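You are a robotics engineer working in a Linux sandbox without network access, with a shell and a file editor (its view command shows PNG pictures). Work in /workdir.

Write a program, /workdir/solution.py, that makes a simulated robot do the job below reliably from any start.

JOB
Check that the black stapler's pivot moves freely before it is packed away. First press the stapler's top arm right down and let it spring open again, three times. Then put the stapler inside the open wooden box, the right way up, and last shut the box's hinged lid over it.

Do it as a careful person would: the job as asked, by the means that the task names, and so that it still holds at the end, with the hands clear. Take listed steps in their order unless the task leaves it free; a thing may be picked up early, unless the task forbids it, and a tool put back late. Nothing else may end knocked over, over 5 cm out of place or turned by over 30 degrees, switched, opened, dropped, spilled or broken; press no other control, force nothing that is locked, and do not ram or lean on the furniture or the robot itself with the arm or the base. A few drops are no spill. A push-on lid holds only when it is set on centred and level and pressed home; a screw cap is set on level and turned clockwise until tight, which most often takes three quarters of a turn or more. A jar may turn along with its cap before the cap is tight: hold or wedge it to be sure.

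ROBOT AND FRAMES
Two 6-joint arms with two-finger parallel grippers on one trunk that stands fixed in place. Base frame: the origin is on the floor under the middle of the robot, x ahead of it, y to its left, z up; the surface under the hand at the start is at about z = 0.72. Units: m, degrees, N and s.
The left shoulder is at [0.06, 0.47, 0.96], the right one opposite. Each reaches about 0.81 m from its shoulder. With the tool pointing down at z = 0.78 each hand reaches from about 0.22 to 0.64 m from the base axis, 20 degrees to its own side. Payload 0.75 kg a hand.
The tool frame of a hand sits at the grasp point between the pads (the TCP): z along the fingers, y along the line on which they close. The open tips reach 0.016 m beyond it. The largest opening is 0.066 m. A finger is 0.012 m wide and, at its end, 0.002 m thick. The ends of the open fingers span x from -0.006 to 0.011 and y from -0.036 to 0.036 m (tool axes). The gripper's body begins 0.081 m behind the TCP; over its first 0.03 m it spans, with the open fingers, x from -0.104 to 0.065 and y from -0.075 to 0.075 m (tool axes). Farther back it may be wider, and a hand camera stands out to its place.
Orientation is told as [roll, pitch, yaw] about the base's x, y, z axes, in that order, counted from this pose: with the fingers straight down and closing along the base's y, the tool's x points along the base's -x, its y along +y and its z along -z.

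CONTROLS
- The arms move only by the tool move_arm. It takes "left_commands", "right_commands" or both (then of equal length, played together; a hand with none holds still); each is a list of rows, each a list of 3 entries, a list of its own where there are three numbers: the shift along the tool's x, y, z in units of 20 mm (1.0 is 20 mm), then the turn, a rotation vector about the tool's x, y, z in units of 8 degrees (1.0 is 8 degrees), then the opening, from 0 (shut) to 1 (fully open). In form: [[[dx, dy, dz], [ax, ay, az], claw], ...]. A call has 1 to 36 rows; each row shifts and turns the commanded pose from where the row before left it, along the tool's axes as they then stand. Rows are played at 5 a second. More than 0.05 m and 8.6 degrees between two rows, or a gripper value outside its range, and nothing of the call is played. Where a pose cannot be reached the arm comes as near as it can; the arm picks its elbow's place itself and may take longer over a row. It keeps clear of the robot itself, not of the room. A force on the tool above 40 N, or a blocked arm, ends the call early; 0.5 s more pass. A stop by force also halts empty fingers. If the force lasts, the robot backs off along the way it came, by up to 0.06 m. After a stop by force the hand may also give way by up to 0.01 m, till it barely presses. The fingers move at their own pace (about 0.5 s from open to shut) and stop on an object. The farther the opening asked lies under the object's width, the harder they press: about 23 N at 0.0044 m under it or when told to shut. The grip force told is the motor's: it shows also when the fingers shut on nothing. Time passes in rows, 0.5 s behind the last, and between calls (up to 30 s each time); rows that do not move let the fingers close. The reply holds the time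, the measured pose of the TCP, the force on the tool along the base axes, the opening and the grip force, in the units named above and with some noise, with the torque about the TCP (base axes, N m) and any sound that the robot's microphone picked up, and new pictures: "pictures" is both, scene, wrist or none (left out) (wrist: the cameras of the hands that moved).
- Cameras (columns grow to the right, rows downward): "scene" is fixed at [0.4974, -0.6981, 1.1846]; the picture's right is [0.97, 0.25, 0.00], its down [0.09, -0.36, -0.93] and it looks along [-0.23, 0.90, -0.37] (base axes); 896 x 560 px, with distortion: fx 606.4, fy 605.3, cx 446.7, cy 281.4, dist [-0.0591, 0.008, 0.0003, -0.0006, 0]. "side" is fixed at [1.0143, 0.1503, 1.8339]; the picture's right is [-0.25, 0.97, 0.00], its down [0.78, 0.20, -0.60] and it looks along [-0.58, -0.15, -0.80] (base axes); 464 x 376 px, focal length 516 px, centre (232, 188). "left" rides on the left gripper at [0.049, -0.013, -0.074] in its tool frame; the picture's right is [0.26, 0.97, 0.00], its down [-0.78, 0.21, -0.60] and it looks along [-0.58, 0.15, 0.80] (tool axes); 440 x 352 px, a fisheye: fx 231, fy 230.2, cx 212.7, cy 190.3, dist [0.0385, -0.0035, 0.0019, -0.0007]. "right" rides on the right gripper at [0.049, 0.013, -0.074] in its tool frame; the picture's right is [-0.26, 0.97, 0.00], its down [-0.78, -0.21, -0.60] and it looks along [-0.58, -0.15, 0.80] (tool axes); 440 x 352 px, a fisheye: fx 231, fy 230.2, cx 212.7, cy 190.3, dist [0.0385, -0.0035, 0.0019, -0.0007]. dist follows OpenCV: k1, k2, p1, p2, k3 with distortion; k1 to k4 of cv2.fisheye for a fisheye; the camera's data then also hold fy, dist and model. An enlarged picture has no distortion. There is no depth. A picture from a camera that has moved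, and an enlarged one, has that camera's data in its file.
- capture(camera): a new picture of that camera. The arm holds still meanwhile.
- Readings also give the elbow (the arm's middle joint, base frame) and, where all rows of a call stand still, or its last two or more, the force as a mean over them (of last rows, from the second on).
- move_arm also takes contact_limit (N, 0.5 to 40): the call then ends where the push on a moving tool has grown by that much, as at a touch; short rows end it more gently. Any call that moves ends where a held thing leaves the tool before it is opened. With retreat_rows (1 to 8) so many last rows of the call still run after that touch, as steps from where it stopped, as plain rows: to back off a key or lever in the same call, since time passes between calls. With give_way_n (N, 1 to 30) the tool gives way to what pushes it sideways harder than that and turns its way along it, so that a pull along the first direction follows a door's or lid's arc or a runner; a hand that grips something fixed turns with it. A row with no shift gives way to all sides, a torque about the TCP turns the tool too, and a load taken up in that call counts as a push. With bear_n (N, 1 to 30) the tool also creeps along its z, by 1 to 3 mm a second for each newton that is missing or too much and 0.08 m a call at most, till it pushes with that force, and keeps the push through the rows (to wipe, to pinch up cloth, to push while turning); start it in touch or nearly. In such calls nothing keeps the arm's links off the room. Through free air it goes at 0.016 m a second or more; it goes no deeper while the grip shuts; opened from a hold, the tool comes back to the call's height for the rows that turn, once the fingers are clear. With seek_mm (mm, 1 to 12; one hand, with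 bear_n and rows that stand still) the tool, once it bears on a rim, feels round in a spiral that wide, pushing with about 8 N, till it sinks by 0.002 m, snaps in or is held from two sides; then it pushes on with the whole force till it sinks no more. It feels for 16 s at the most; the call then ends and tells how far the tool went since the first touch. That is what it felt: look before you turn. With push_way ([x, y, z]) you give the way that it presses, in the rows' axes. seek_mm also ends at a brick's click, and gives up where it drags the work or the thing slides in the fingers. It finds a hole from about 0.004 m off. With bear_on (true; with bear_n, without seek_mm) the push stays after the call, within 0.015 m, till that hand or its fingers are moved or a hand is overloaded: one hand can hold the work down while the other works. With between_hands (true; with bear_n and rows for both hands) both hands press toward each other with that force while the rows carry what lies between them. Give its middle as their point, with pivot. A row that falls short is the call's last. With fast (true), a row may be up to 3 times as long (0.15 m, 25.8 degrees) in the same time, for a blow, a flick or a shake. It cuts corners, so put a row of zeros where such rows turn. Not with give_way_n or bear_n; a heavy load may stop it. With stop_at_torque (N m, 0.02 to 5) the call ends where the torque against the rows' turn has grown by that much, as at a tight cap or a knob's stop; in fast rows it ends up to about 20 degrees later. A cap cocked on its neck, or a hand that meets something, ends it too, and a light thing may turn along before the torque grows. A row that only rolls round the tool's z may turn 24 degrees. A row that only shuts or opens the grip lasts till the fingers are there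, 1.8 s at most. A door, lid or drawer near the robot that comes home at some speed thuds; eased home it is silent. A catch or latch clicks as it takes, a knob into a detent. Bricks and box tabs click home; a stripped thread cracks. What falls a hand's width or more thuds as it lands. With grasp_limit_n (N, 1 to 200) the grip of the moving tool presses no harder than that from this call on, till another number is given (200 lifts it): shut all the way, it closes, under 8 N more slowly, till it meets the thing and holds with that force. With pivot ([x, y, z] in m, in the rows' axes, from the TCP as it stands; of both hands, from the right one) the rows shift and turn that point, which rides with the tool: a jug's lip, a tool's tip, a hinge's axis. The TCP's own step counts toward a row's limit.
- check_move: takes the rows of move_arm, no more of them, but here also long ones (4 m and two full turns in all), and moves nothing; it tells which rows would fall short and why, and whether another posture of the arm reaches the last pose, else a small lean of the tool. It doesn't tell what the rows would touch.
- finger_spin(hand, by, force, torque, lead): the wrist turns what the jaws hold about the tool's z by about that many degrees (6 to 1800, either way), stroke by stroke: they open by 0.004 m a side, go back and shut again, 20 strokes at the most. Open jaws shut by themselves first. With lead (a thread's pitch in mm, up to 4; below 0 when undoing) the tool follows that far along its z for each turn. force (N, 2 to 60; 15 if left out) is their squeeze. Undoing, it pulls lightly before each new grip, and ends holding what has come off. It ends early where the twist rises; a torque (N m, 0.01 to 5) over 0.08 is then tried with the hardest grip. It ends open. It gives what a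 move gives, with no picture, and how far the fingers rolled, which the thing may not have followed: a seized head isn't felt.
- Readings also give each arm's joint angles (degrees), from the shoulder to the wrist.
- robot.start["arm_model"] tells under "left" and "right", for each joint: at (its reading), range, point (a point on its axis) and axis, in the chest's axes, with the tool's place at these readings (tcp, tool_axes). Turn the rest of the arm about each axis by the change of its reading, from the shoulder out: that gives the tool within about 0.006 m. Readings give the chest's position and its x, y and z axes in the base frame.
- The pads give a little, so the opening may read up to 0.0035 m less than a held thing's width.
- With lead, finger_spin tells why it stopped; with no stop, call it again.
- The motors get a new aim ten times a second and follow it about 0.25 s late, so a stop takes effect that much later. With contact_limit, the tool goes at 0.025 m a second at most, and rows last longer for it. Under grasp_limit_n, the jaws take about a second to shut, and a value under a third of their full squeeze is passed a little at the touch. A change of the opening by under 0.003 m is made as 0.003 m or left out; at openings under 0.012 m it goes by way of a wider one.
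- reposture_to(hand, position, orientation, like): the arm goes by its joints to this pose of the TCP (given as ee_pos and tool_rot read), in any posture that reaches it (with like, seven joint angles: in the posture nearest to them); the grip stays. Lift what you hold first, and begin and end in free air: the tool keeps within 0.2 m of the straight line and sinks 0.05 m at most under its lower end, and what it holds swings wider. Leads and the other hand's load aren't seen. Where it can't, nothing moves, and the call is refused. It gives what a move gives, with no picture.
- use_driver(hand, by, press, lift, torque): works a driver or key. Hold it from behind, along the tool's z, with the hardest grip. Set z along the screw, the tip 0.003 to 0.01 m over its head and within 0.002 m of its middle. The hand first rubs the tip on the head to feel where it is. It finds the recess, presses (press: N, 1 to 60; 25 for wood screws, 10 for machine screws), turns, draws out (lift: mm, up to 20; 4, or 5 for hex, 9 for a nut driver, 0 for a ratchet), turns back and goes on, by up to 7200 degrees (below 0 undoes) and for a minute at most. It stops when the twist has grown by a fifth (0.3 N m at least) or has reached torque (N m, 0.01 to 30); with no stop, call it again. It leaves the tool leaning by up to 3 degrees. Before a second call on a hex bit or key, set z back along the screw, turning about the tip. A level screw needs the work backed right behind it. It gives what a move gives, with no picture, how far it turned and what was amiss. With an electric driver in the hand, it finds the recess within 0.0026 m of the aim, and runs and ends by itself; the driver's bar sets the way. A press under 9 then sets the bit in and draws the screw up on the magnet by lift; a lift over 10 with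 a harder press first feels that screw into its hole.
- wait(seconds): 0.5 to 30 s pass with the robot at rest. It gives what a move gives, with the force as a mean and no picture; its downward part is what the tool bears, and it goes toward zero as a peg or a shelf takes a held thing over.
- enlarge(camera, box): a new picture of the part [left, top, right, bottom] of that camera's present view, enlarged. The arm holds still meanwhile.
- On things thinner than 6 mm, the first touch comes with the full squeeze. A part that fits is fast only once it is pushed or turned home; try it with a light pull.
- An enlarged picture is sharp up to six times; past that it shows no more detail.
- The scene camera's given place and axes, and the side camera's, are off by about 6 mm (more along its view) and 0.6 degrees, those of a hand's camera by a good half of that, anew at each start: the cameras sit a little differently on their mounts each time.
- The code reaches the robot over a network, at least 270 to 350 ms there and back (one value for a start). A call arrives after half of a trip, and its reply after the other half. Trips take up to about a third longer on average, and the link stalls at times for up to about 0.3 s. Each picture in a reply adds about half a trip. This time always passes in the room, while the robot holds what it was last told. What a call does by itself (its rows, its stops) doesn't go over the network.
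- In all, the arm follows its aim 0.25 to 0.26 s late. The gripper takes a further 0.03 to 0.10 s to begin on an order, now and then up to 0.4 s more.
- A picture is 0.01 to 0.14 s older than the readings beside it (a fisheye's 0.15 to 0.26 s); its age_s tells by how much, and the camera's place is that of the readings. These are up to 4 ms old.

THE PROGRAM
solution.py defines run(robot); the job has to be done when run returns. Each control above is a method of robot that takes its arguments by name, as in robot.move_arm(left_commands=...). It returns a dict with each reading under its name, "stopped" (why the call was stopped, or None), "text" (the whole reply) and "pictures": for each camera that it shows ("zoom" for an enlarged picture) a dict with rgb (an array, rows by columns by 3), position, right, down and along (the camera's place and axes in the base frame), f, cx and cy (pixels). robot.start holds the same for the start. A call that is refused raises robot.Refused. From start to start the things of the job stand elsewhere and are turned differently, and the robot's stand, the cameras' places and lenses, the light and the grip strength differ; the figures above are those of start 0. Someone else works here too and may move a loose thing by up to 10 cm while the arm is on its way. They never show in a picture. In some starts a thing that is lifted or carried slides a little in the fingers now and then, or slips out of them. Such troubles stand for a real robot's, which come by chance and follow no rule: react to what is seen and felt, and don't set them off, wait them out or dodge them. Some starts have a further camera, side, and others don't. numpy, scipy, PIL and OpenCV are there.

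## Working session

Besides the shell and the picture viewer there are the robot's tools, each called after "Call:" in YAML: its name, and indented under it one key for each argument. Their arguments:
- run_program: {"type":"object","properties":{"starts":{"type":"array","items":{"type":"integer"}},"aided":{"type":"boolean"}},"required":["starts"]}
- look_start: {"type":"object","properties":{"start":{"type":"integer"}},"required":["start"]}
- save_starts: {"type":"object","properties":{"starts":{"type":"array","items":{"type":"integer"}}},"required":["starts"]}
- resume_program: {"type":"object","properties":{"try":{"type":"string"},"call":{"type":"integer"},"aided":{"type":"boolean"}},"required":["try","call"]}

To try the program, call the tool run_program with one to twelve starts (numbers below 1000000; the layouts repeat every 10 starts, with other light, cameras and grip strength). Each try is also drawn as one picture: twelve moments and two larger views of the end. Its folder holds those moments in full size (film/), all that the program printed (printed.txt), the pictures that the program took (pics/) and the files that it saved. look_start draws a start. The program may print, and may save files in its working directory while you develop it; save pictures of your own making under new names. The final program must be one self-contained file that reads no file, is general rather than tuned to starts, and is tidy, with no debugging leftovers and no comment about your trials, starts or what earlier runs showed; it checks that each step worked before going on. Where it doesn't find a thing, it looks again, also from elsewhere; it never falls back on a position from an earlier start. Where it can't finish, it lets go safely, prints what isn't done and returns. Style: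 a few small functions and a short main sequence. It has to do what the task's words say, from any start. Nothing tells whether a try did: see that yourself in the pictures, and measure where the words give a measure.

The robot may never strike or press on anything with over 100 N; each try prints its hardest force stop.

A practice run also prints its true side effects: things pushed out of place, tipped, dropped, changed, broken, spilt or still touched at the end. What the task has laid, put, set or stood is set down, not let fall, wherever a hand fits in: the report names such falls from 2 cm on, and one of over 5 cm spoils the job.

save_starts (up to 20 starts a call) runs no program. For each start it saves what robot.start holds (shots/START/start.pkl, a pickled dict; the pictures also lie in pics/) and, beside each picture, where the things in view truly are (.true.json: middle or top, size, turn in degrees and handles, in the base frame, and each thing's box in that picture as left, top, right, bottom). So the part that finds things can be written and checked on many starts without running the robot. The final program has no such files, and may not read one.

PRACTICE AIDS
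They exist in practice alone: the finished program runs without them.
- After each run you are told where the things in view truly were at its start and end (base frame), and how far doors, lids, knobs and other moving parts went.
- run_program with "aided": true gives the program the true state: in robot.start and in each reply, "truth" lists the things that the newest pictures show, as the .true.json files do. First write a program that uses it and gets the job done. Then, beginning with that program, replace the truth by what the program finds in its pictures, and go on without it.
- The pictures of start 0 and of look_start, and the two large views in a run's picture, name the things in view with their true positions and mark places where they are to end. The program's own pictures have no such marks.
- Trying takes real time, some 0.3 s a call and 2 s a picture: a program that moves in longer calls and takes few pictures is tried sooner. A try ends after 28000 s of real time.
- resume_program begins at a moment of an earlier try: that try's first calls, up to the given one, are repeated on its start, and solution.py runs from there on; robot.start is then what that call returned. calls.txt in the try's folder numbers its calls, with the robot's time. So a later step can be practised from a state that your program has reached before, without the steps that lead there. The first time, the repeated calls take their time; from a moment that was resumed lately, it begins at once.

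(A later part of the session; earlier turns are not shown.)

Call:
run_program:
  starts: [8,16,18,19,21,22]
  aided: true

```text
start 8: the program ran to its end; ended at 212 s after 153 calls; force stops 0; side effects: none; picture: runs/013_start8/film.png
truly, at the start (base frame, m): stapler arm middle [0.298, 0.153, 0.761], turned to -0.0 degrees (shut 0.0, open 9.0); stapler middle [0.299, 0.153, 0.736], turned -174.0 degrees; block box top [0.478, 0.007, 0.726], turned -158.0 degrees; block box lid middle [0.563, 0.041, 0.858], turned to 104.0 degrees (shut 0.0, open 104.0); block box middle [0.478, 0.007, 0.754], turned -158.0 degrees; USB cable connector middle [0.523, -0.301, 0.723], turned -135.0 degrees; eraser middle [0.444, 0.404, 0.726], turned -135.0 degrees; USB cable connector middle [0.598, -0.293, 0.723], turned 45.0 degrees; USB cable middle [0.601, -0.304, 0.722]
truly, at the end (base frame, m): stapler arm middle [0.473, 0.006, 0.767], turned to -0.0 degrees (shut 0.0, open 9.0); stapler middle [0.474, 0.005, 0.742], turned 127.0 degrees; block box top [0.478, 0.007, 0.726], turned -158.0 degrees; block box lid middle [0.476, 0.006, 0.792], turned to -0.0 degrees (shut 0.0, open 104.0); eraser middle [0.444, 0.404, 0.726], turned -135.0 degrees; USB cable connector middle [0.523, -0.301, 0.723], turned -135.0 degrees; USB cable connector middle [0.598, -0.293, 0.723], turned 45.0 degrees
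truly, parts that move: stapler arm turns from 0 (shut) to 9 (open) degrees: -0 at the start, -0 to 9 on the way, -0 at the end; block box lid turns from 0 (shut) to 104 (open) degrees: 104 at the start, -0 to 104 on the way, -0 at the end

start 16: the program ran to its end; ended at 314 s after 236 calls; force stops 0; side effects: none; picture: runs/013_start16/film.png
truly, at the start (base frame, m): stapler arm middle [0.362, 0.127, 0.761], turned to -0.0 degrees (shut 0.0, open 9.0); stapler middle [0.362, 0.129, 0.736], turned -96.0 degrees; block box top [0.561, -0.072, 0.726], turned -57.0 degrees; block box lid middle [0.511, 0.005, 0.858], turned to 104.0 degrees (shut 0.0, open 104.0); block box middle [0.561, -0.072, 0.754], turned -57.0 degrees; eraser middle [0.522, 0.327, 0.726], turned -135.0 degrees
truly, at the end (base frame, m): stapler arm middle [0.57, -0.072, 0.767], turned to -0.0 degrees (shut 0.0, open 9.0); block box lid middle [0.562, -0.074, 0.792], turned to -0.0 degrees (shut 0.0, open 104.0)
truly, parts that move: stapler arm turns from 0 (shut) to 9 (open) degrees: -0 at the start, -0 to 9 on the way, -0 at the end; block box lid turns from 0 (shut) to 104 (open) degrees: 104 at the start, -0 to 104 on the way, -0 at the end
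test_pivot: the stapler's arm was not felt to go right down

start 18: the program ran to its end; ended at 207 s after 151 calls; force stops 0; side effects: none; picture: runs/013_start18/film.png
truly, at the start (base frame, m): stapler arm middle [0.298, 0.153, 0.761], turned to -0.0 degrees (shut 0.0, open 9.0); stapler middle [0.299, 0.153, 0.736], turned -174.0 degrees; block box top [0.478, 0.007, 0.726], turned -158.0 degrees; block box lid middle [0.563, 0.041, 0.858], turned to 104.0 degrees (shut 0.0, open 104.0); block box middle [0.478, 0.007, 0.754], turned -158.0 degrees; USB cable connector middle [0.523, -0.301, 0.723], turned -135.0 degrees; USB cable connector middle [0.598, -0.293, 0.723], turned 45.0 degrees; USB cable middle [0.601, -0.304, 0.722]
truly, at the end (base frame, m): stapler arm middle [0.481, 0.01, 0.767], turned to -0.0 degrees (shut 0.0, open 9.0); stapler middle [0.481, 0.009, 0.742], turned 120.0 degrees; block box top [0.478, 0.007, 0.726], turned -158.0 degrees; block box lid middle [0.476, 0.006, 0.792], turned to -0.0 degrees (shut 0.0, open 104.0); USB cable connector middle [0.523, -0.301, 0.723], turned -135.0 degrees; eraser middle [0.444, 0.404, 0.726], turned -135.0 degrees
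truly, parts that move: stapler arm turns from 0 (shut) to 9 (open) degrees: -0 at the start, -0 to 9 on the way, -0 at the end; block box lid turns from 0 (shut) to 104 (open) degrees: 104 at the start, -0 to 104 on the way, -0 at the end

start 19: the program ran to its end; ended at 226 s after 148 calls; force stops 0; side effects: none; picture: runs/013_start19/film.png
truly, at the start (base frame, m): stapler arm middle [0.328, 0.13, 0.761], turned to -0.0 degrees (shut 0.0, open 9.0); stapler middle [0.327, 0.13, 0.736], turned -2.0 degrees; block box top [0.467, -0.015, 0.726], turned -116.0 degrees; block box lid middle [0.508, 0.067, 0.858], turned to 104.0 degrees (shut 0.0, open 104.0); block box middle [0.467, -0.015, 0.754], turned -116.0 degrees; USB cable connector middle [0.523, -0.301, 0.723], turned -135.0 degrees; eraser middle [0.453, 0.312, 0.726], turned -135.0 degrees; USB cable connector middle [0.598, -0.293, 0.723], turned 45.0 degrees; USB cable middle [0.601, -0.304, 0.722]
truly, at the end (base frame, m): stapler arm middle [0.469, -0.017, 0.767], turned to -0.0 degrees (shut 0.0, open 9.0); stapler middle [0.468, -0.017, 0.742], turned -18.0 degrees; block box top [0.467, -0.015, 0.726], turned -116.0 degrees; block box lid middle [0.467, -0.017, 0.792], turned to -0.0 degrees (shut 0.0, open 104.0); eraser middle [0.453, 0.312, 0.726], turned -135.0 degrees; USB cable connector middle [0.523, -0.301, 0.723], turned -135.0 degrees; USB cable connector middle [0.598, -0.293, 0.723], turned 45.0 degrees; block box middle [0.467, -0.015, 0.754], turned -116.0 degrees; USB cable middle [0.601, -0.304, 0.722]
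truly, parts that move: stapler arm turns from 0 (shut) to 9 (open) degrees: -0 at the start, -0 to 9 on the way, -0 at the end; block box lid turns from 0 (shut) to 104 (open) degrees: 104 at the start, -0 to 104 on the way, -0 at the end

start 21: the program ran to its end; ended at 215 s after 145 calls; force stops 0; side effects: none; picture: runs/013_start21/film.png
truly, at the start (base frame, m): stapler arm middle [0.288, 0.262, 0.761], turned to -0.0 degrees (shut 0.0, open 9.0); stapler middle [0.286, 0.261, 0.736], turned 29.0 degrees; block box top [0.489, 0.098, 0.726], turned 178.0 degrees; block box lid middle [0.581, 0.095, 0.858], turned to 104.0 degrees (shut 0.0, open 104.0); block box middle [0.489, 0.098, 0.754], turned 178.0 degrees; USB cable connector middle [0.452, -0.301, 0.723], turned -135.0 degrees; eraser middle [0.352, 0.426, 0.726], turned -135.0 degrees; USB cable connector middle [0.528, -0.293, 0.723], turned 45.0 degrees; USB cable middle [0.53, -0.304, 0.722]
truly, at the end (base frame, m): stapler arm middle [0.486, 0.094, 0.767], turned to -0.0 degrees (shut 0.0, open 9.0); stapler middle [0.487, 0.092, 0.742], turned 101.0 degrees; block box top [0.489, 0.098, 0.726], turned 178.0 degrees; block box lid middle [0.487, 0.098, 0.792], turned to -0.0 degrees (shut 0.0, open 104.0); USB cable connector middle [0.452, -0.301, 0.723], turned -135.0 degrees; eraser middle [0.352, 0.426, 0.726], turned -135.0 degrees; USB cable connector middle [0.528, -0.293, 0.723], turned 45.0 degrees; USB cable middle [0.53, -0.304, 0.722]
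truly, parts that move: stapler arm turns from 0 (shut) to 9 (open) degrees: -0 at the start, -0 to 9 on the way, -0 at the end; block box lid turns from 0 (shut) to 104 (open) degrees: 104 at the start, -0 to 104 on the way, -0 at the end

start 22: the program ran to its end; ended at 227 s after 157 calls; force stops 0; side effects: none; picture: runs/013_start22/film.png
truly, at the start (base frame, m): stapler arm middle [0.274, -0.085, 0.761], turned to -0.0 degrees (shut 0.0, open 9.0); stapler middle [0.275, -0.085, 0.736], turned -166.0 degrees; block box top [0.291, -0.251, 0.726], turned 178.0 degrees; block box lid middle [0.383, -0.254, 0.858], turned to 104.0 degrees (shut 0.0, open 104.0); block box middle [0.291, -0.251, 0.754], turned 178.0 degrees; eraser middle [0.55, -0.018, 0.726], turned 180.0 degrees
truly, at the end (base frame, m): stapler arm middle [0.299, -0.243, 0.767], turned to -0.0 degrees (shut 0.0, open 9.0); stapler middle [0.299, -0.241, 0.742], turned -83.0 degrees; block box top [0.291, -0.251, 0.726], turned 178.0 degrees; block box lid middle [0.289, -0.251, 0.792], turned to -0.0 degrees (shut 0.0, open 104.0); block box middle [0.291, -0.251, 0.754], turned 178.0 degrees; USB cable connector middle [0.165, -0.58, 0.723], turned 0.0 degrees; USB cable middle [0.16, -0.59, 0.722]; ream of paper middle [0.47, -0.68, 0.746], turned 170.0 degrees
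truly, parts that move: stapler arm turns from 0 (shut) to 9 (open) degrees: -0 at the start, -0 to 9 on the way, -0 at the end; block box lid turns from 0 (shut) to 104 (open) degrees: 104 at the start, -0 to 104 on the way, -0 at the end
```

```bash
cd /workdir; ls; ls runs 2>/dev/null | tail -20; cat dev/build.sh; cat dev/wrap.py; wc -l dev/p*.py
```

```text
dev
m.png
m1.png
m2.png
m_left0.png
m_left1.png
m_right0.png
m_right1.png
m_scene0.png
m_scene1.png
m_side0.png
m_side1.png
o1.txt
o2.txt
pics
runs
shots
solution.py
start0
010_start14
010_start15
010_start7
010_start8
010_start9
011_start2
012_start16
012_start17
012_start18
012_start19
012_start2
012_start20
012_start21
012_start8
013_start16
013_start18
013_start19
013_start21
013_start22
013_start8
cd /workdir/dev; cat p1_geometry.py p2_vision.py p3_arm.py p4_plan.py p5_job.py > final.py
if [ "$1" = final ]; then cp final.py ../solution.py; else cat final.py wrap.py $1 > ../solution.py; fi
python3 -c "exec(open('/workdir/solution.py').read())"; wc -l final.py


# ======== dev wrapper (not part of the final program)
import pickle, time, traceback
np.set_printoptions(precision=4, suppress=True, linewidth=220)
_T=[]; _P=[]; _S={'r':None,'n':0,'truth':{}}
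_F=open('log.txt','w')
def _log(*a): _F.write(' '.join(str(x) for x in a)+'\n'); _F.flush()
def _d(A,B):
    return np.r_[(A-B)[:3,3]*1000,Rotation.from_matrix(A[:3,:3]@B[:3,:3].T).as_rotvec()/DEG].round(1)
def _p(A): return np.r_[A[:3,3].round(4),Rotation.from_matrix(A[:3,:3]).as_euler('xyz',degrees=True).round(1)]
class _Rec:
    def __init__(s,r): s.r=r; s.start=r.start; _S['r']=r.start
    def __getattr__(s,n):
        if n=='Refused': return s.r.Refused
        def f(**k):
            r=getattr(s.r,n)(**k); _S['r']=r if 'left_ee_pos' in r else _S['r']; _S['n']+=1
            for line in r['text'].split('\n'):
                if 'heard' in line or 'short' in line: _log('   !!',line[:200])
            if r.get('pictures'): _P.append((_S['n'],r))
            t=r.get('truth'); t=t.get('things',t) if isinstance(t,dict) else t
            if t and n=='capture' and k['camera'] in('left','right'):
                _log('   truth',[(x['name'],x.get('centre'),x.get('yaw'),x.get('tilt')) for x in t if x['name'] in('stapler','block box','stapler arm') and 'centre' in x])
            return r
        return f
_play=Arm.play
def play(s,poses,op,step=0.03,**k):
    import inspect
    why=_play(s,poses,op,step,**k); st=[f.function for f in inspect.stack(0)[1:5] if f.function not in('move','f','<lambda>')][:2]
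    _log(f"{_S['n']:3d} t={_S['r']['clock']:.0f} {s.side[0]} {'<'.join(st)} at",s.pose[:3,3].round(4),'lag',_d(s.reading,poses[-1]),'F',_S['r'][s.side+'_ft_force'],'w',s.width,'span',round(length(s.reading[:3,3]-.2*s.reading[:3,2]-s.shoulder),3),why or '')
    return why
Arm.play=play
_set=Arm.settle
def settle(s,goal,*a,**k):
    _set(s,goal,*a,**k); _log('      settled',_d(s.pose,goal))
Arm.settle=settle
_M=Match.__init__; _ML=[]
def minit(s,*a,**k):
    _M(s,*a,**k); _ML.append(s)
Match.__init__=minit
_PI=Picture.__init__; _PL=[]
def pinit(s,*a,**k):
    _PI(s,*a,**k); s.n=_S['n']
Picture.__init__=pinit
_acc=Cell.accept
def accept(s,thing,m):
    _PL.append((_S['n'],thing.name,getattr(m.shape,'lid_angle',None),[(p.n,p.data,p.eye,p.axes,p.covered,m.as_seen(i)) for i,p in enumerate(m.pictures)],m.solids))
    _acc(s,thing,m)
    _log(f"{_S['n']:3d} SEE {thing.name}",_p(m.pose),m.scores.round(2),m.counts,'ev',round(m.evidence),'others',[(round(x.evidence),round(apart(x.pose,m.pose)*1000)) for x in _ML if x is not m and x.shape is m.shape and x.pictures is m.pictures][:6],*[(p.arm.error*np.repeat((1/DEG,1000),3)).round(1) for p in m.pictures if p.arm])
    _ML.clear()
Cell.accept=accept
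_run=run; _print=print
def print(*a): _log('PRINT',*a); _print(*a)
def run(robot):
    try: _run(_Rec(robot))
    except Exception: _log(traceback.format_exc()); _print(traceback.format_exc()[-900:])
    import resource; _log('mem',resource.getrusage(0).ru_maxrss//1000,'cpu',round(time.process_time())); pickle.dump((_P,_PL),open('log.pkl','wb'))
  133 dev/p1_geometry.py
  318 dev/p2_vision.py
  185 dev/p3_arm.py
  122 dev/p4_plan.py
  336 dev/p5_job.py
 1094 total
```

```bash
cd /workdir; cat dev/p1_geometry.py dev/p2_vision.py
```

```text
"""Work the stapler's arm three times, put the stapler in the box and shut the lid.

Stapler and box are found by matching their outlines to the pictures. Every look
through a hand camera also tells how far that hand truly is from its readings,
and the next moves are corrected by it. Poses are 4x4 matrices in the base frame.
"""
import contextlib
import itertools

import cv2
import numpy as np
from scipy.spatial.transform import Rotation

TABLE = 0.72
CLUTTER = TABLE + 0.05  # other things on the table stay under this height
DEG = np.pi / 180
RANDOM = np.random.default_rng(0)


class Trouble(Exception):
    """A step did not go as planned, and may be tried again."""


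class Shifted(Trouble):
    """A thing was found elsewhere than expected."""


class Impasse(Exception):
    """The job cannot go on."""


# ---------------------------------------------------------------- geometry

def frame(position=(0, 0, 0), turn=(0, 0, 0)):
    """Pose(s) from a position and [roll, pitch, yaw] in degrees."""
    position, turn = np.broadcast_arrays(np.asarray(position, float), np.asarray(turn, float))
    pose = np.tile(np.eye(4), position.shape[:-1] + (1, 1))
    rotation = Rotation.from_euler("xyz", turn.reshape(-1, 3).copy(), degrees=True)
    pose[..., :3, :3] = rotation.as_matrix().reshape(position.shape + (3,))
    pose[..., :3, 3] = position
    return pose


def twist(motion, centre):
    """Pose(s) that turn by motion[:3] about centre and shift by motion[3:]."""
    pose = np.tile(np.eye(4), motion.shape[:-1] + (1, 1))
    pose[..., :3, :3] = Rotation.from_rotvec(motion[..., :3].reshape(-1, 3)).as_matrix().reshape(pose[..., :3, :3].shape)
    pose[..., :3, 3] = centre - (pose[..., :3, :3] @ centre[..., None])[..., 0] + motion[..., 3:]
    return pose


def untwist(pose, centre):
    return np.r_[Rotation.from_matrix(pose[:3, :3]).as_rotvec(), place(pose, centre[None])[0] - centre]


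def place(pose, points):
    return points @ pose[..., :3, :3].swapaxes(-1, -2) + pose[..., None, :3, 3]


def local(pose, points):
    return (points - pose[..., None, :3, 3]) @ pose[..., :3, :3]


def length(vectors):
    return np.linalg.norm(vectors, axis=-1)


def unit(vectors):
    return vectors / (length(vectors)[..., None] + 1e-12)


def angle(first, second):
    return np.arccos(np.clip(np.sum(first * second, axis=-1), -1, 1)) / DEG


def raised(poses, height):
    return frame((0, 0, height)) @ poses


def grid(*axes):
    return np.array(list(itertools.product(*axes)), float)


def cuboid(low, high, pose=np.eye(4)):
    """A solid, as the pose of its middle and its half sizes."""
    low, high = np.array(low), np.array(high)
    return pose @ frame((low + high) / 2), (high - low) / 2


def hidden(points, eye, solids):
    """Which points lie behind one of the solids, seen from eye."""
    result = np.zeros(len(points), bool)
    for pose, half in solids:
        start, core = local(pose, points), half - 0.0007
        ray = local(pose, eye[None]) - start + 1e-9
        a, b = (-core - start) / ray, (core - start) / ray
        enter, leave = np.minimum(a, b).max(1), np.maximum(a, b).min(1)
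        result |= (enter < leave) & (leave > 0) & (enter < 1)
    return result


def distance(points, solids):
    """Signed distance from each point to the nearest solid."""
    nearest = np.full(points.shape[:-1], 1.0)
    for pose, half in solids:
        gap = np.abs(local(pose, points)) - half
        outside = np.linalg.norm(np.maximum(gap, 0), axis=-1)
        nearest = np.minimum(nearest, outside + np.minimum(gap.max(-1), 0))
    return nearest


UP = np.array([0.0, 0, 1])
DOWN = frame(turn=(0, 180, 0))
SHELF = cuboid((-0.22, -0.62, 0.78), (0.168, 0.62, 0.833))
HAND_EYE = np.array([(0.049, 0, -0.074)])
OPEN, FINGER_BALLS = 0.066, 28


def hand_balls(opening):
    """Balls (x, y, z, radius) that fill the hand, in its tool frame; the fingers come first."""
    balls = []
    for side, depth in itertools.product((-1, 1), (0, 0.008, 0.018, 0.03, 0.044, 0.058, 0.072)):
        radius = min(0.002 + 0.17 * depth, 0.011)
        spread = np.interp(depth, (0, 0.058, 0.072), (0.004, 0.018, 0.012))
        y = side * (opening / 2 + 0.08 * depth + radius)
        balls += [(0.002 - 0.05 * depth + x, y, 0.015 - depth, radius) for x in (-spread, spread)]
    balls += [(x, y, -0.08, 0.017) for x in (-0.016, 0.012) for y in np.linspace(-0.06, 0.06, 7)]
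    balls += [(0.052, y, -0.078, 0.014) for y in (-0.012, 0.012)]
    balls += [(-0.094, 0, -0.118, 0.03), (-0.05, 0, -0.125, 0.02)]
    balls += [(0, 0, z, 0.035) for z in (-0.115, -0.155, -0.2)]
    return np.array(balls)


# ---------------------------------------------------------------- shapes

BLACK, ORANGE, BRIGHT, BARE = range(4)  # what marks the inner side of an outline, and bare table


def edge_points(solid, spacing=0.007):
    """Rows of point and direction along a cuboid's edges."""
    pose, half = solid
    rows = []
    for axis, corner in itertools.product(range(3), grid((-1, 1), (-1, 1))):
        count = int(2 * half[axis] / spacing)
        for along in (np.arange(count) + 0.5) / max(count, 1) * 2 - 1:
            rows.append(np.r_[place(pose, half[None] * np.insert(corner, axis, along))[0], pose[:3, axis]])
    return np.array(rows)


class Box:
    """The box stands on its origin; x points from the hinge to the front."""
    OUTER, INNER = (0.0692, 0.104), (0.0622, 0.0975)
    RIM, FLOOR = 0.067, 0.0065
    LID_LENGTH, LID_OPEN = 0.14, 104

    def __init__(self, lid_angle=LID_OPEN):
        self.lid_angle, self.outlines = lid_angle, {}
        (x, y), (inner_x, inner_y) = self.OUTER, self.INNER
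        lid = cuboid((0.003, -0.1047, 0.0004), (self.LID_LENGTH, 0.1047, 0.0066), self.lid_frame(lid_angle))
        self.lid = [lid, cuboid((0.11, -0.011, 0.008), (0.132, 0.011, 0.033), self.lid_frame(lid_angle))]
        self.body = [cuboid((-x, -y, 0), (x, y, self.FLOOR)),
                     cuboid((-x, -y, 0), (-inner_x, y, self.RIM)), cuboid((inner_x, -y, 0), (x, y, self.RIM)),
                     cuboid((-x, -y, 0), (x, -inner_y, self.RIM)), cuboid((-x, inner_y, 0), (x, y, self.RIM))]
        self.solids = self.body + self.lid
        self.hull = [cuboid((-x, -y, 0.0007), (x, y, self.RIM)), lid]
        self.edges = np.vstack([edge_points(solid) for solid in self.hull])
        self.hull.append(cuboid((-0.076, -y, 0.064), (-0.066, y, 0.073)))
        self.mouth = edge_points(cuboid((-inner_x, -inner_y, 0), (inner_x, inner_y, self.RIM)))
        self.mouth = self.mouth[self.mouth[:, 2] > self.RIM - 0.001]

    @staticmethod
    def lid_frame(degrees):
        """On the hinge; x runs along the lid and z out of its top."""
        return frame((-0.0705, 0, 0.068), (0, -degrees, 0))

    def outline(self, eye):
        """Rows of point, outward normal and cue: the silhouette, and the rim's inner edge."""
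        points, tangents = self.edges[:, :3], self.edges[:, 3:]
        normals = unit(np.cross(tangents, points - eye))
        left, right = (hidden(eye + 5 * (points + side * normals - eye), eye, self.hull) for side in (-0.0016, 0.0016))
        silhouette = np.column_stack([points, normals * np.where(left, 1, -1)[:, None], np.full(len(points), ORANGE)])
        points, tangents = self.mouth[:, :3], self.mouth[:, 3:]
        normals = unit(np.cross(tangents, points - eye))
        normals *= np.sign(np.sum(normals * np.cross(tangents, np.cross(tangents, points * (1, 1, 0))), axis=1))[:, None]
        rim = np.column_stack([points, normals, np.full(len(points), BRIGHT)])
        return np.vstack([silhouette[left != right], rim[~hidden(points, eye, self.lid)]])


class Stapler:
    """The stapler stands on its origin; x points from the nose to the hinge."""
    HINGE, TRAVEL = np.array([0.059, 0, 0.024]), 9
    # Sections of the top arm when open: x, half width, underside, top.
    ARM = np.array([(-0.067, 0.009, 0.046, 0.056), (-0.064, 0.014, 0.044, 0.058),
                    (-0.057, 0.016, 0.0425, 0.059), (-0.027, 0.0167, 0.039, 0.059),
                    (0.002, 0.0168, 0.036, 0.0566), (0.032, 0.0165, 0.033, 0.0516),
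                    (0.061, 0.016, 0.0295, 0.044), (0.068, 0.0137, 0.0295, 0.0416),
                    (0.0713, 0.009, 0.031, 0.04)])

    BALLS = np.vstack([grid(np.linspace(-0.067, 0.067, 5), (-0.011, 0.011), [0.008], [0.008]),
                       grid((-0.056, 0, 0.056), [0], [0.04], [0.018])])

    def __init__(self, pressed=0):
        self.outlines = {}
        swing = twist(np.array([0, -pressed * DEG, 0, 0, 0, 0]), self.HINGE)
        arm = [(x, side * y, z) for x, half, low, top in self.ARM for side in (-1, 1)
               for y, z in ((half - 0.003, low), (half, low + 0.003), (half, top - 0.0048),
                            (half - 0.003, top - 0.0025), (0.4 * half, top))]
        corner = [(0.064 + 0.01 * np.cos(a), 0.0078 + 0.01 * np.sin(a)) for a in np.linspace(0, np.pi / 2, 4)]
        base = [(i * x, j * y, z) for x, y in corner for i, j, z in grid((-1, 1), (-1, 1), (0.001, 0.007))]
        self.parts = [place(swing, np.array(arm)), np.array(base),
                      grid((0.043, 0.068), (-0.012, 0.012), (0.007, 0.032))]
        self.magazine = cuboid((-0.068, -0.011, 0.015), (0.044, 0.011, 0.025),
                               twist(np.array([0, (self.TRAVEL - pressed) * DEG, 0, 0, 0, 0]), self.HINGE))
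        self.solids = [cuboid((-0.075, -0.019, 0), (0.075, 0.019, 0.059))]

    def outline(self, eye):
        """Rows of point, outward normal and cue, round the black parts as eye sees them."""
        middle = np.array([0, 0, 0.03])
        axes = np.linalg.svd(unit(middle - eye)[None])[2]

        def flat(points):
            offset = (points - eye) @ axes.T
            return offset[:, 1:] / np.abs(offset[:, :1]) * np.linalg.norm(middle - eye)

        hulls = [part[cv2.convexHull(flat(part).astype(np.float32), returnPoints=False)[:, 0]]
                 for part in self.parts]
        rows = []
        for hull in hulls:
            loop = np.vstack([hull, hull[:1]])
            run = np.r_[0, np.cumsum(np.linalg.norm(np.diff(flat(loop), axis=0), axis=1))]
            at = np.arange(0, run[-1], 0.004)
            spots = np.column_stack([np.interp(at, run, column) for column in loop.T])
            normal = unit(np.cross(np.diff(loop, axis=0)[np.searchsorted(run, at, "right") - 1], spots - eye))
            normal *= np.sign(np.sum(normal * (spots - hull.mean(0)), axis=1))[:, None]
            beyond = spots + 0.002 * normal
            free = ~hidden(beyond, eye, [self.magazine])
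            for other in hulls:
                polygon = flat(other).astype(np.float32)
                free &= [cv2.pointPolygonTest(polygon, (u, v), False) < 0 for u, v in flat(beyond)]
            rows.append(np.column_stack([spots, normal, np.full(len(spots), BLACK)])[free])
        return np.vstack(rows)


BOX, SHUT_BOX = Box(), Box(0)
STAPLER, PRESSED_STAPLER = Stapler(), Stapler(Stapler.TRAVEL)


# ---------------------------------------------------------------- vision

def colour_cues(rgb):
    """Per pixel, how far from BLACK, ORANGE, BRIGHT and BARE it is (0 to 1), judged against the table."""
    red, green, blue = cv2.split(cv2.GaussianBlur(rgb.astype(np.float32), (0, 0), 0.7))
    wood = np.minimum(red, 1.25 * green) - 0.8 * blue
    wood /= max(np.percentile(wood, 90), 10)
    lit, tint = wood >= min(0.7, wood.max()), np.log((green + 6) / (blue + 6))
    hue = np.log((red + 3) / (green + 3)) - 0.17 * np.minimum(tint, np.median(tint[lit]) + 0.55)
    orange = np.clip((hue - np.percentile(hue[lit], 30)) / 0.07, 0, 1) * np.clip(5 * wood - 0.75, 0, 1)
    foreign = np.max([1 - wood, 6 * np.abs(hue - np.median(hue[lit])), 2.5 * (np.median(tint[lit]) - tint)], axis=0)
    cues = [wood / 0.75, 1 - orange, 1.5 - 1.7 * green / np.median(green[lit]), foreign]
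    return np.clip(np.dstack(cues), 0, 1).astype(np.float32)


class Picture:
    """A picture with its camera. Balls (x, y, z, radius) cover the robot; arm carries the camera."""

    def __init__(self, data, balls, arm=None):
        self.data, self.arm, self.colours = data, arm, colour_cues(data["rgb"])
        self.eye, self.axes = np.array(data["position"]), np.array([data["right"], data["down"], data["along"]])
        # The camera may be off by doubt (three turns about pivot, three shifts), and most likely is by bias.
        self.pivot, self.doubt, self.bias = self.eye, np.repeat((0.6 * DEG, 0.006), 3), np.zeros(6)
        if arm:
            correction = arm.pose @ np.linalg.inv(arm.reading)
            self.shift(correction)
            self.pivot, self.doubt, self.bias = arm.pose[:3, 3], arm.doubt, 0.15 * untwist(correction, arm.pose[:3, 3])
        self.covered = np.zeros(data["rgb"].shape[:2], np.uint8)
        balls = balls[(balls[:, :3] - self.eye) @ self.axes[2] > balls[:, 3]]
        for u, v, ball in zip(*self.project(balls[:, :3]), balls):
            cv2.circle(self.covered, (int(u), int(v)), int(data["f"] * ball[3] / length(ball[:3] - self.eye)), 1, -1)
        self.blur = self.blurred = None

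    def shift(self, correction):
        self.eye, self.axes = place(correction, self.eye[None])[0], self.axes @ correction[:3, :3].T

    def cues(self, blur):
        if blur != self.blur:
            self.blur, self.blurred = blur, cv2.GaussianBlur(self.colours, (0, 0), blur)
            self.blurred[self.covered > 0] = np.nan
        return self.blurred

    def project(self, points):
        x, y, z = np.moveaxis(((points - self.eye) @ self.axes.T).astype(np.float32), -1, 0)
        k = [float(value) for value in self.data.get("dist", (0, 0, 0, 0))]
        radius = np.hypot(x, y) + 1e-9
        fisheye = self.data.get("model") == "fisheye"
        slope = np.arctan2(radius, z) if fisheye else np.minimum(radius / np.maximum(z, 1e-6), 2)
        square = slope ** 2
        bend = k[0] + square * (k[1] + (square * (k[2] + square * k[3]) if fisheye else 0))
        scale = slope * (1 + square * bend) / radius
        return (self.data["cx"] + self.data["f"] * x * scale,
                self.data["cy"] + self.data.get("fy", self.data["f"]) * y * scale)

    def sample(self, points, cue, blur=0.1):
        if not len(points):
            return np.zeros(points.shape[:-1])
        u, v = (np.float32(a).reshape(len(points), -1) for a in self.project(points))
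        found = cv2.remap(self.cues(blur), u, v, cv2.INTER_LINEAR, borderValue=(np.nan,) * 4)
        return np.choose(np.int8(cue), np.moveaxis(found.reshape(*points.shape[:-1], 4), -1, 0))

    def shows(self, points, solids=()):
        """Which points are in the frame, and hidden neither by the robot nor by the solids."""
        ahead = unit(points - self.eye) @ self.axes[2] > 0.5
        return ahead & np.isfinite(self.sample(points, BLACK)) & ~hidden(points, self.eye, [SHELF, *solids])

    def profiles(self, shape, pose, offsets, solids=()):
        """The shape's visible outline, its normals, and the edge strength at offsets across it."""
        outline = shape.outline(local(pose, self.eye[None])[0])
        outline = outline[self.shows(place(pose, outline[:, :3]), solids)]
        points, normals = place(pose, outline[:, :3]), outline[:, 3:6] @ pose[:3, :3].T
        gap = np.maximum(1.3 * np.linalg.norm(points - self.eye, axis=1, keepdims=True) / self.data["f"], 0.001)
        along = np.cross(normals, unit(points - self.eye)) * gap
        inner, outer = (np.mean([self.sample((points + shift * along)[:, None]
                                             + (offsets + side)[..., None] * normals[:, None], outline[:, 6:])
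                                 for shift in (-1, 0, 1)], axis=0) for side in (-gap, gap))
        return points, normals, edge_strength(inner, outer)


def edge_strength(inner, outer):
    step = np.maximum(outer - inner, 0)
    return np.nan_to_num(step ** 2 / (step ** 2 + 0.25 ** 2) * np.clip(2 - 2 * inner, 0, 1))


def rate(shape, poses, picture, gap):
    """Rough outline scores of many poses, tolerant by gap."""
    eyes = local(poses, picture.eye[None])[:, 0]
    size = 1.2 ** np.round(np.log(np.median(np.linalg.norm(eyes, axis=1))) / np.log(1.2))
    keys, index = np.unique(np.round(unit(eyes) * 6).astype(int), axis=0, return_inverse=True)
    for key in map(tuple, keys):
        if (key, size) not in shape.outlines:
            outline = np.vstack([shape.outline(unit(np.array(key) + 0.01) * size), np.zeros(7)])
            shape.outlines[key, size] = outline[np.linspace(0, len(outline) - 2, 64).astype(int)]
    table = np.array([shape.outlines[tuple(key), size] for key in keys])
    blur = round(max(0.1, 0.3 * gap * picture.data["f"] / size), 1)
    scores = []
    for start in range(0, len(poses), 1000):
        some, outline = poses[start:start + 1000], table[index.ravel()[start:start + 1000]]
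        inner, outer = (picture.sample(place(some, outline[..., :3] + side * outline[..., 3:6]), outline[..., 6], blur)
                        for side in (-gap, gap))
        scores.append(edge_strength(inner, outer).mean(1))
    return np.concatenate(scores)


def jitter(poses, doubt, centres):
    """The poses, each turned about its centre and shifted at random."""
    noise = RANDOM.normal(size=(len(poses), 6)) * doubt
    return twist(noise, centres) @ poses


def sift(shape, poses, picture, count):
    """Climbs from many poses to the few distinct ones that suit the picture best."""
    for gap, keep in ((0.008, 150), (0.005, 100), (0.003, 60), (0.002, 40)):
        best = poses[np.argsort(-rate(shape, poses, picture, gap))[:keep]]
        copies = np.repeat(best, 12, axis=0)
        middles = copies[:, :3, 3] + (0, 0, 0.04)
        poses = np.vstack([best, jitter(copies, gap * np.array([*picture.doubt[:2] * 40, 4, 0.4, 0.4, 0.1]), middles)])
    found = []
    while len(best) and len(found) < count:
        found.append(best[0])
        best = best[np.linalg.norm((best - best[0])[:, :3] * (0.07, 0, 0, 1), axis=(1, 2)) > 0.008]
    return found


class Match:
    """A shape's pose, fitted near a guess, along with each camera's own error.

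    doubt is how far off the guess may be (three turns, three shifts); solids may hide the shape.
    """

    def __init__(self, shape, guess, pictures, doubt, solids=()):
        self.shape, self.guess, self.pictures, self.solids = shape, guess, pictures, solids
        self.prior = np.concatenate([doubt] + [picture.doubt for picture in pictures]) ** -2.0
        self.bias = np.array([np.zeros(6)] + [picture.bias for picture in pictures])
        self.state = self.bias.copy()
        for index, picture in enumerate(pictures):
            poses = jitter(jitter(np.tile(guess, (1500, 1, 1)), doubt, guess[:3, 3]), picture.doubt, picture.pivot)
            error = sift(shape, poses, picture, 1)[0] @ np.linalg.inv(guess)
            self.state[index + 1] = untwist(error, picture.pivot)
        for width in (0.008, 0.006, 0.005, 0.004, 0.003):
            self.improve(width)
        self.pose = twist(self.state[0], guess[:3, 3]) @ guess
        strengths = [picture.profiles(shape, self.as_seen(index), np.array([-0.0007, 0, 0.0007]), solids)[2].max(1)
                     for index, picture in enumerate(pictures)]
        self.counts = np.array([len(strength) for strength in strengths])
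        self.scores = np.array([strength.sum() for strength in strengths]) / (self.counts + 5)
        self.score = self.scores @ self.counts / (self.counts.sum() + 1)
        self.evidence = np.sum((self.scores - 0.3) * self.counts) - 0.3 * np.sum(self.prior * self.surprise ** 2)

    @property
    def surprise(self):
        return (self.state - self.bias).ravel()

    @property
    def convincing(self):
        in_shade = self.pose[2, 3] > TABLE + Box.FLOOR / 2  # on the box's floor, outlines are faint
        return self.counts.sum() > 45 and self.score > (0.25 if in_shade else 0.5)

    def as_seen(self, index):
        """The pose where that picture's stated camera sees the shape."""
        return (twist(self.state[index + 1], self.pictures[index].pivot)
                @ twist(self.state[0], self.guess[:3, 3]) @ self.guess)

    def improve(self, width):
        offsets = np.linspace(-width, width, 25)
        slopes, strengths = [], []
        for index, picture in enumerate(self.pictures):
            points, normals, strength = picture.profiles(self.shape, self.as_seen(index), offsets, self.solids)
            slope = np.zeros((len(points), len(self.state), 6))
            for slot, centre in ((0, self.guess[:3, 3]), (index + 1, picture.pivot)):
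                slope[:, slot] = np.hstack([np.cross(points - centre, normals), normals])
            slopes.append(slope.reshape(len(points), self.state.size))
            strengths.append(strength ** 3)
        slope, strength, step = np.vstack(slopes), np.vstack(strengths), np.zeros(self.state.size)
        for spread in width * np.array([0.6, 0.5, 0.4, 0.35, 0.3, 0.3]):
            votes = strength * np.exp(-0.5 * ((offsets - (slope @ step)[:, None]) / spread) ** 2) + 1e-9
            target, weight = votes @ offsets / votes.sum(1), votes.max(1) / (votes.max(1) + 0.1) / spread ** 2
            step = np.linalg.solve(slope.T * weight @ slope + np.diag(self.prior),
                                   slope.T * weight @ target - self.prior * self.surprise)
        self.state += step.reshape(-1, 6)


def upright(pose):
    """The pose, set level on the table or on the box's floor."""
    height = TABLE + Box.FLOOR * (pose[2, 3] > TABLE + Box.FLOOR / 2)
    return frame((*pose[:2, 3], height), (0, 0, np.arctan2(pose[1, 0], pose[0, 0]) / DEG))


def apart(pose, other):
    """How far apart two poses put a thing of the stapler's length."""
    return length(place(pose, np.eye(3) * 0.075) - place(other, np.eye(3) * 0.075)).max(-1)


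def guesses(shape, pictures, spots, solids, known):
    """Poses near the spots, other than the known ones, at which some picture seems to show the shape standing."""
    found = []
    for picture in pictures:
        seen = spots[picture.shows(spots + 0.05 * UP, solids)]
        if len(seen):
            poses = frame(seen[:, None], grid([0], [0], range(0, 360, 12))).reshape(-1, 4, 4)
            for pose in map(upright, sift(shape, poses, picture, 3)):
                if all(apart(pose, other) > 0.017 for other in known + found):
                    found.append(pose)
    return found
```

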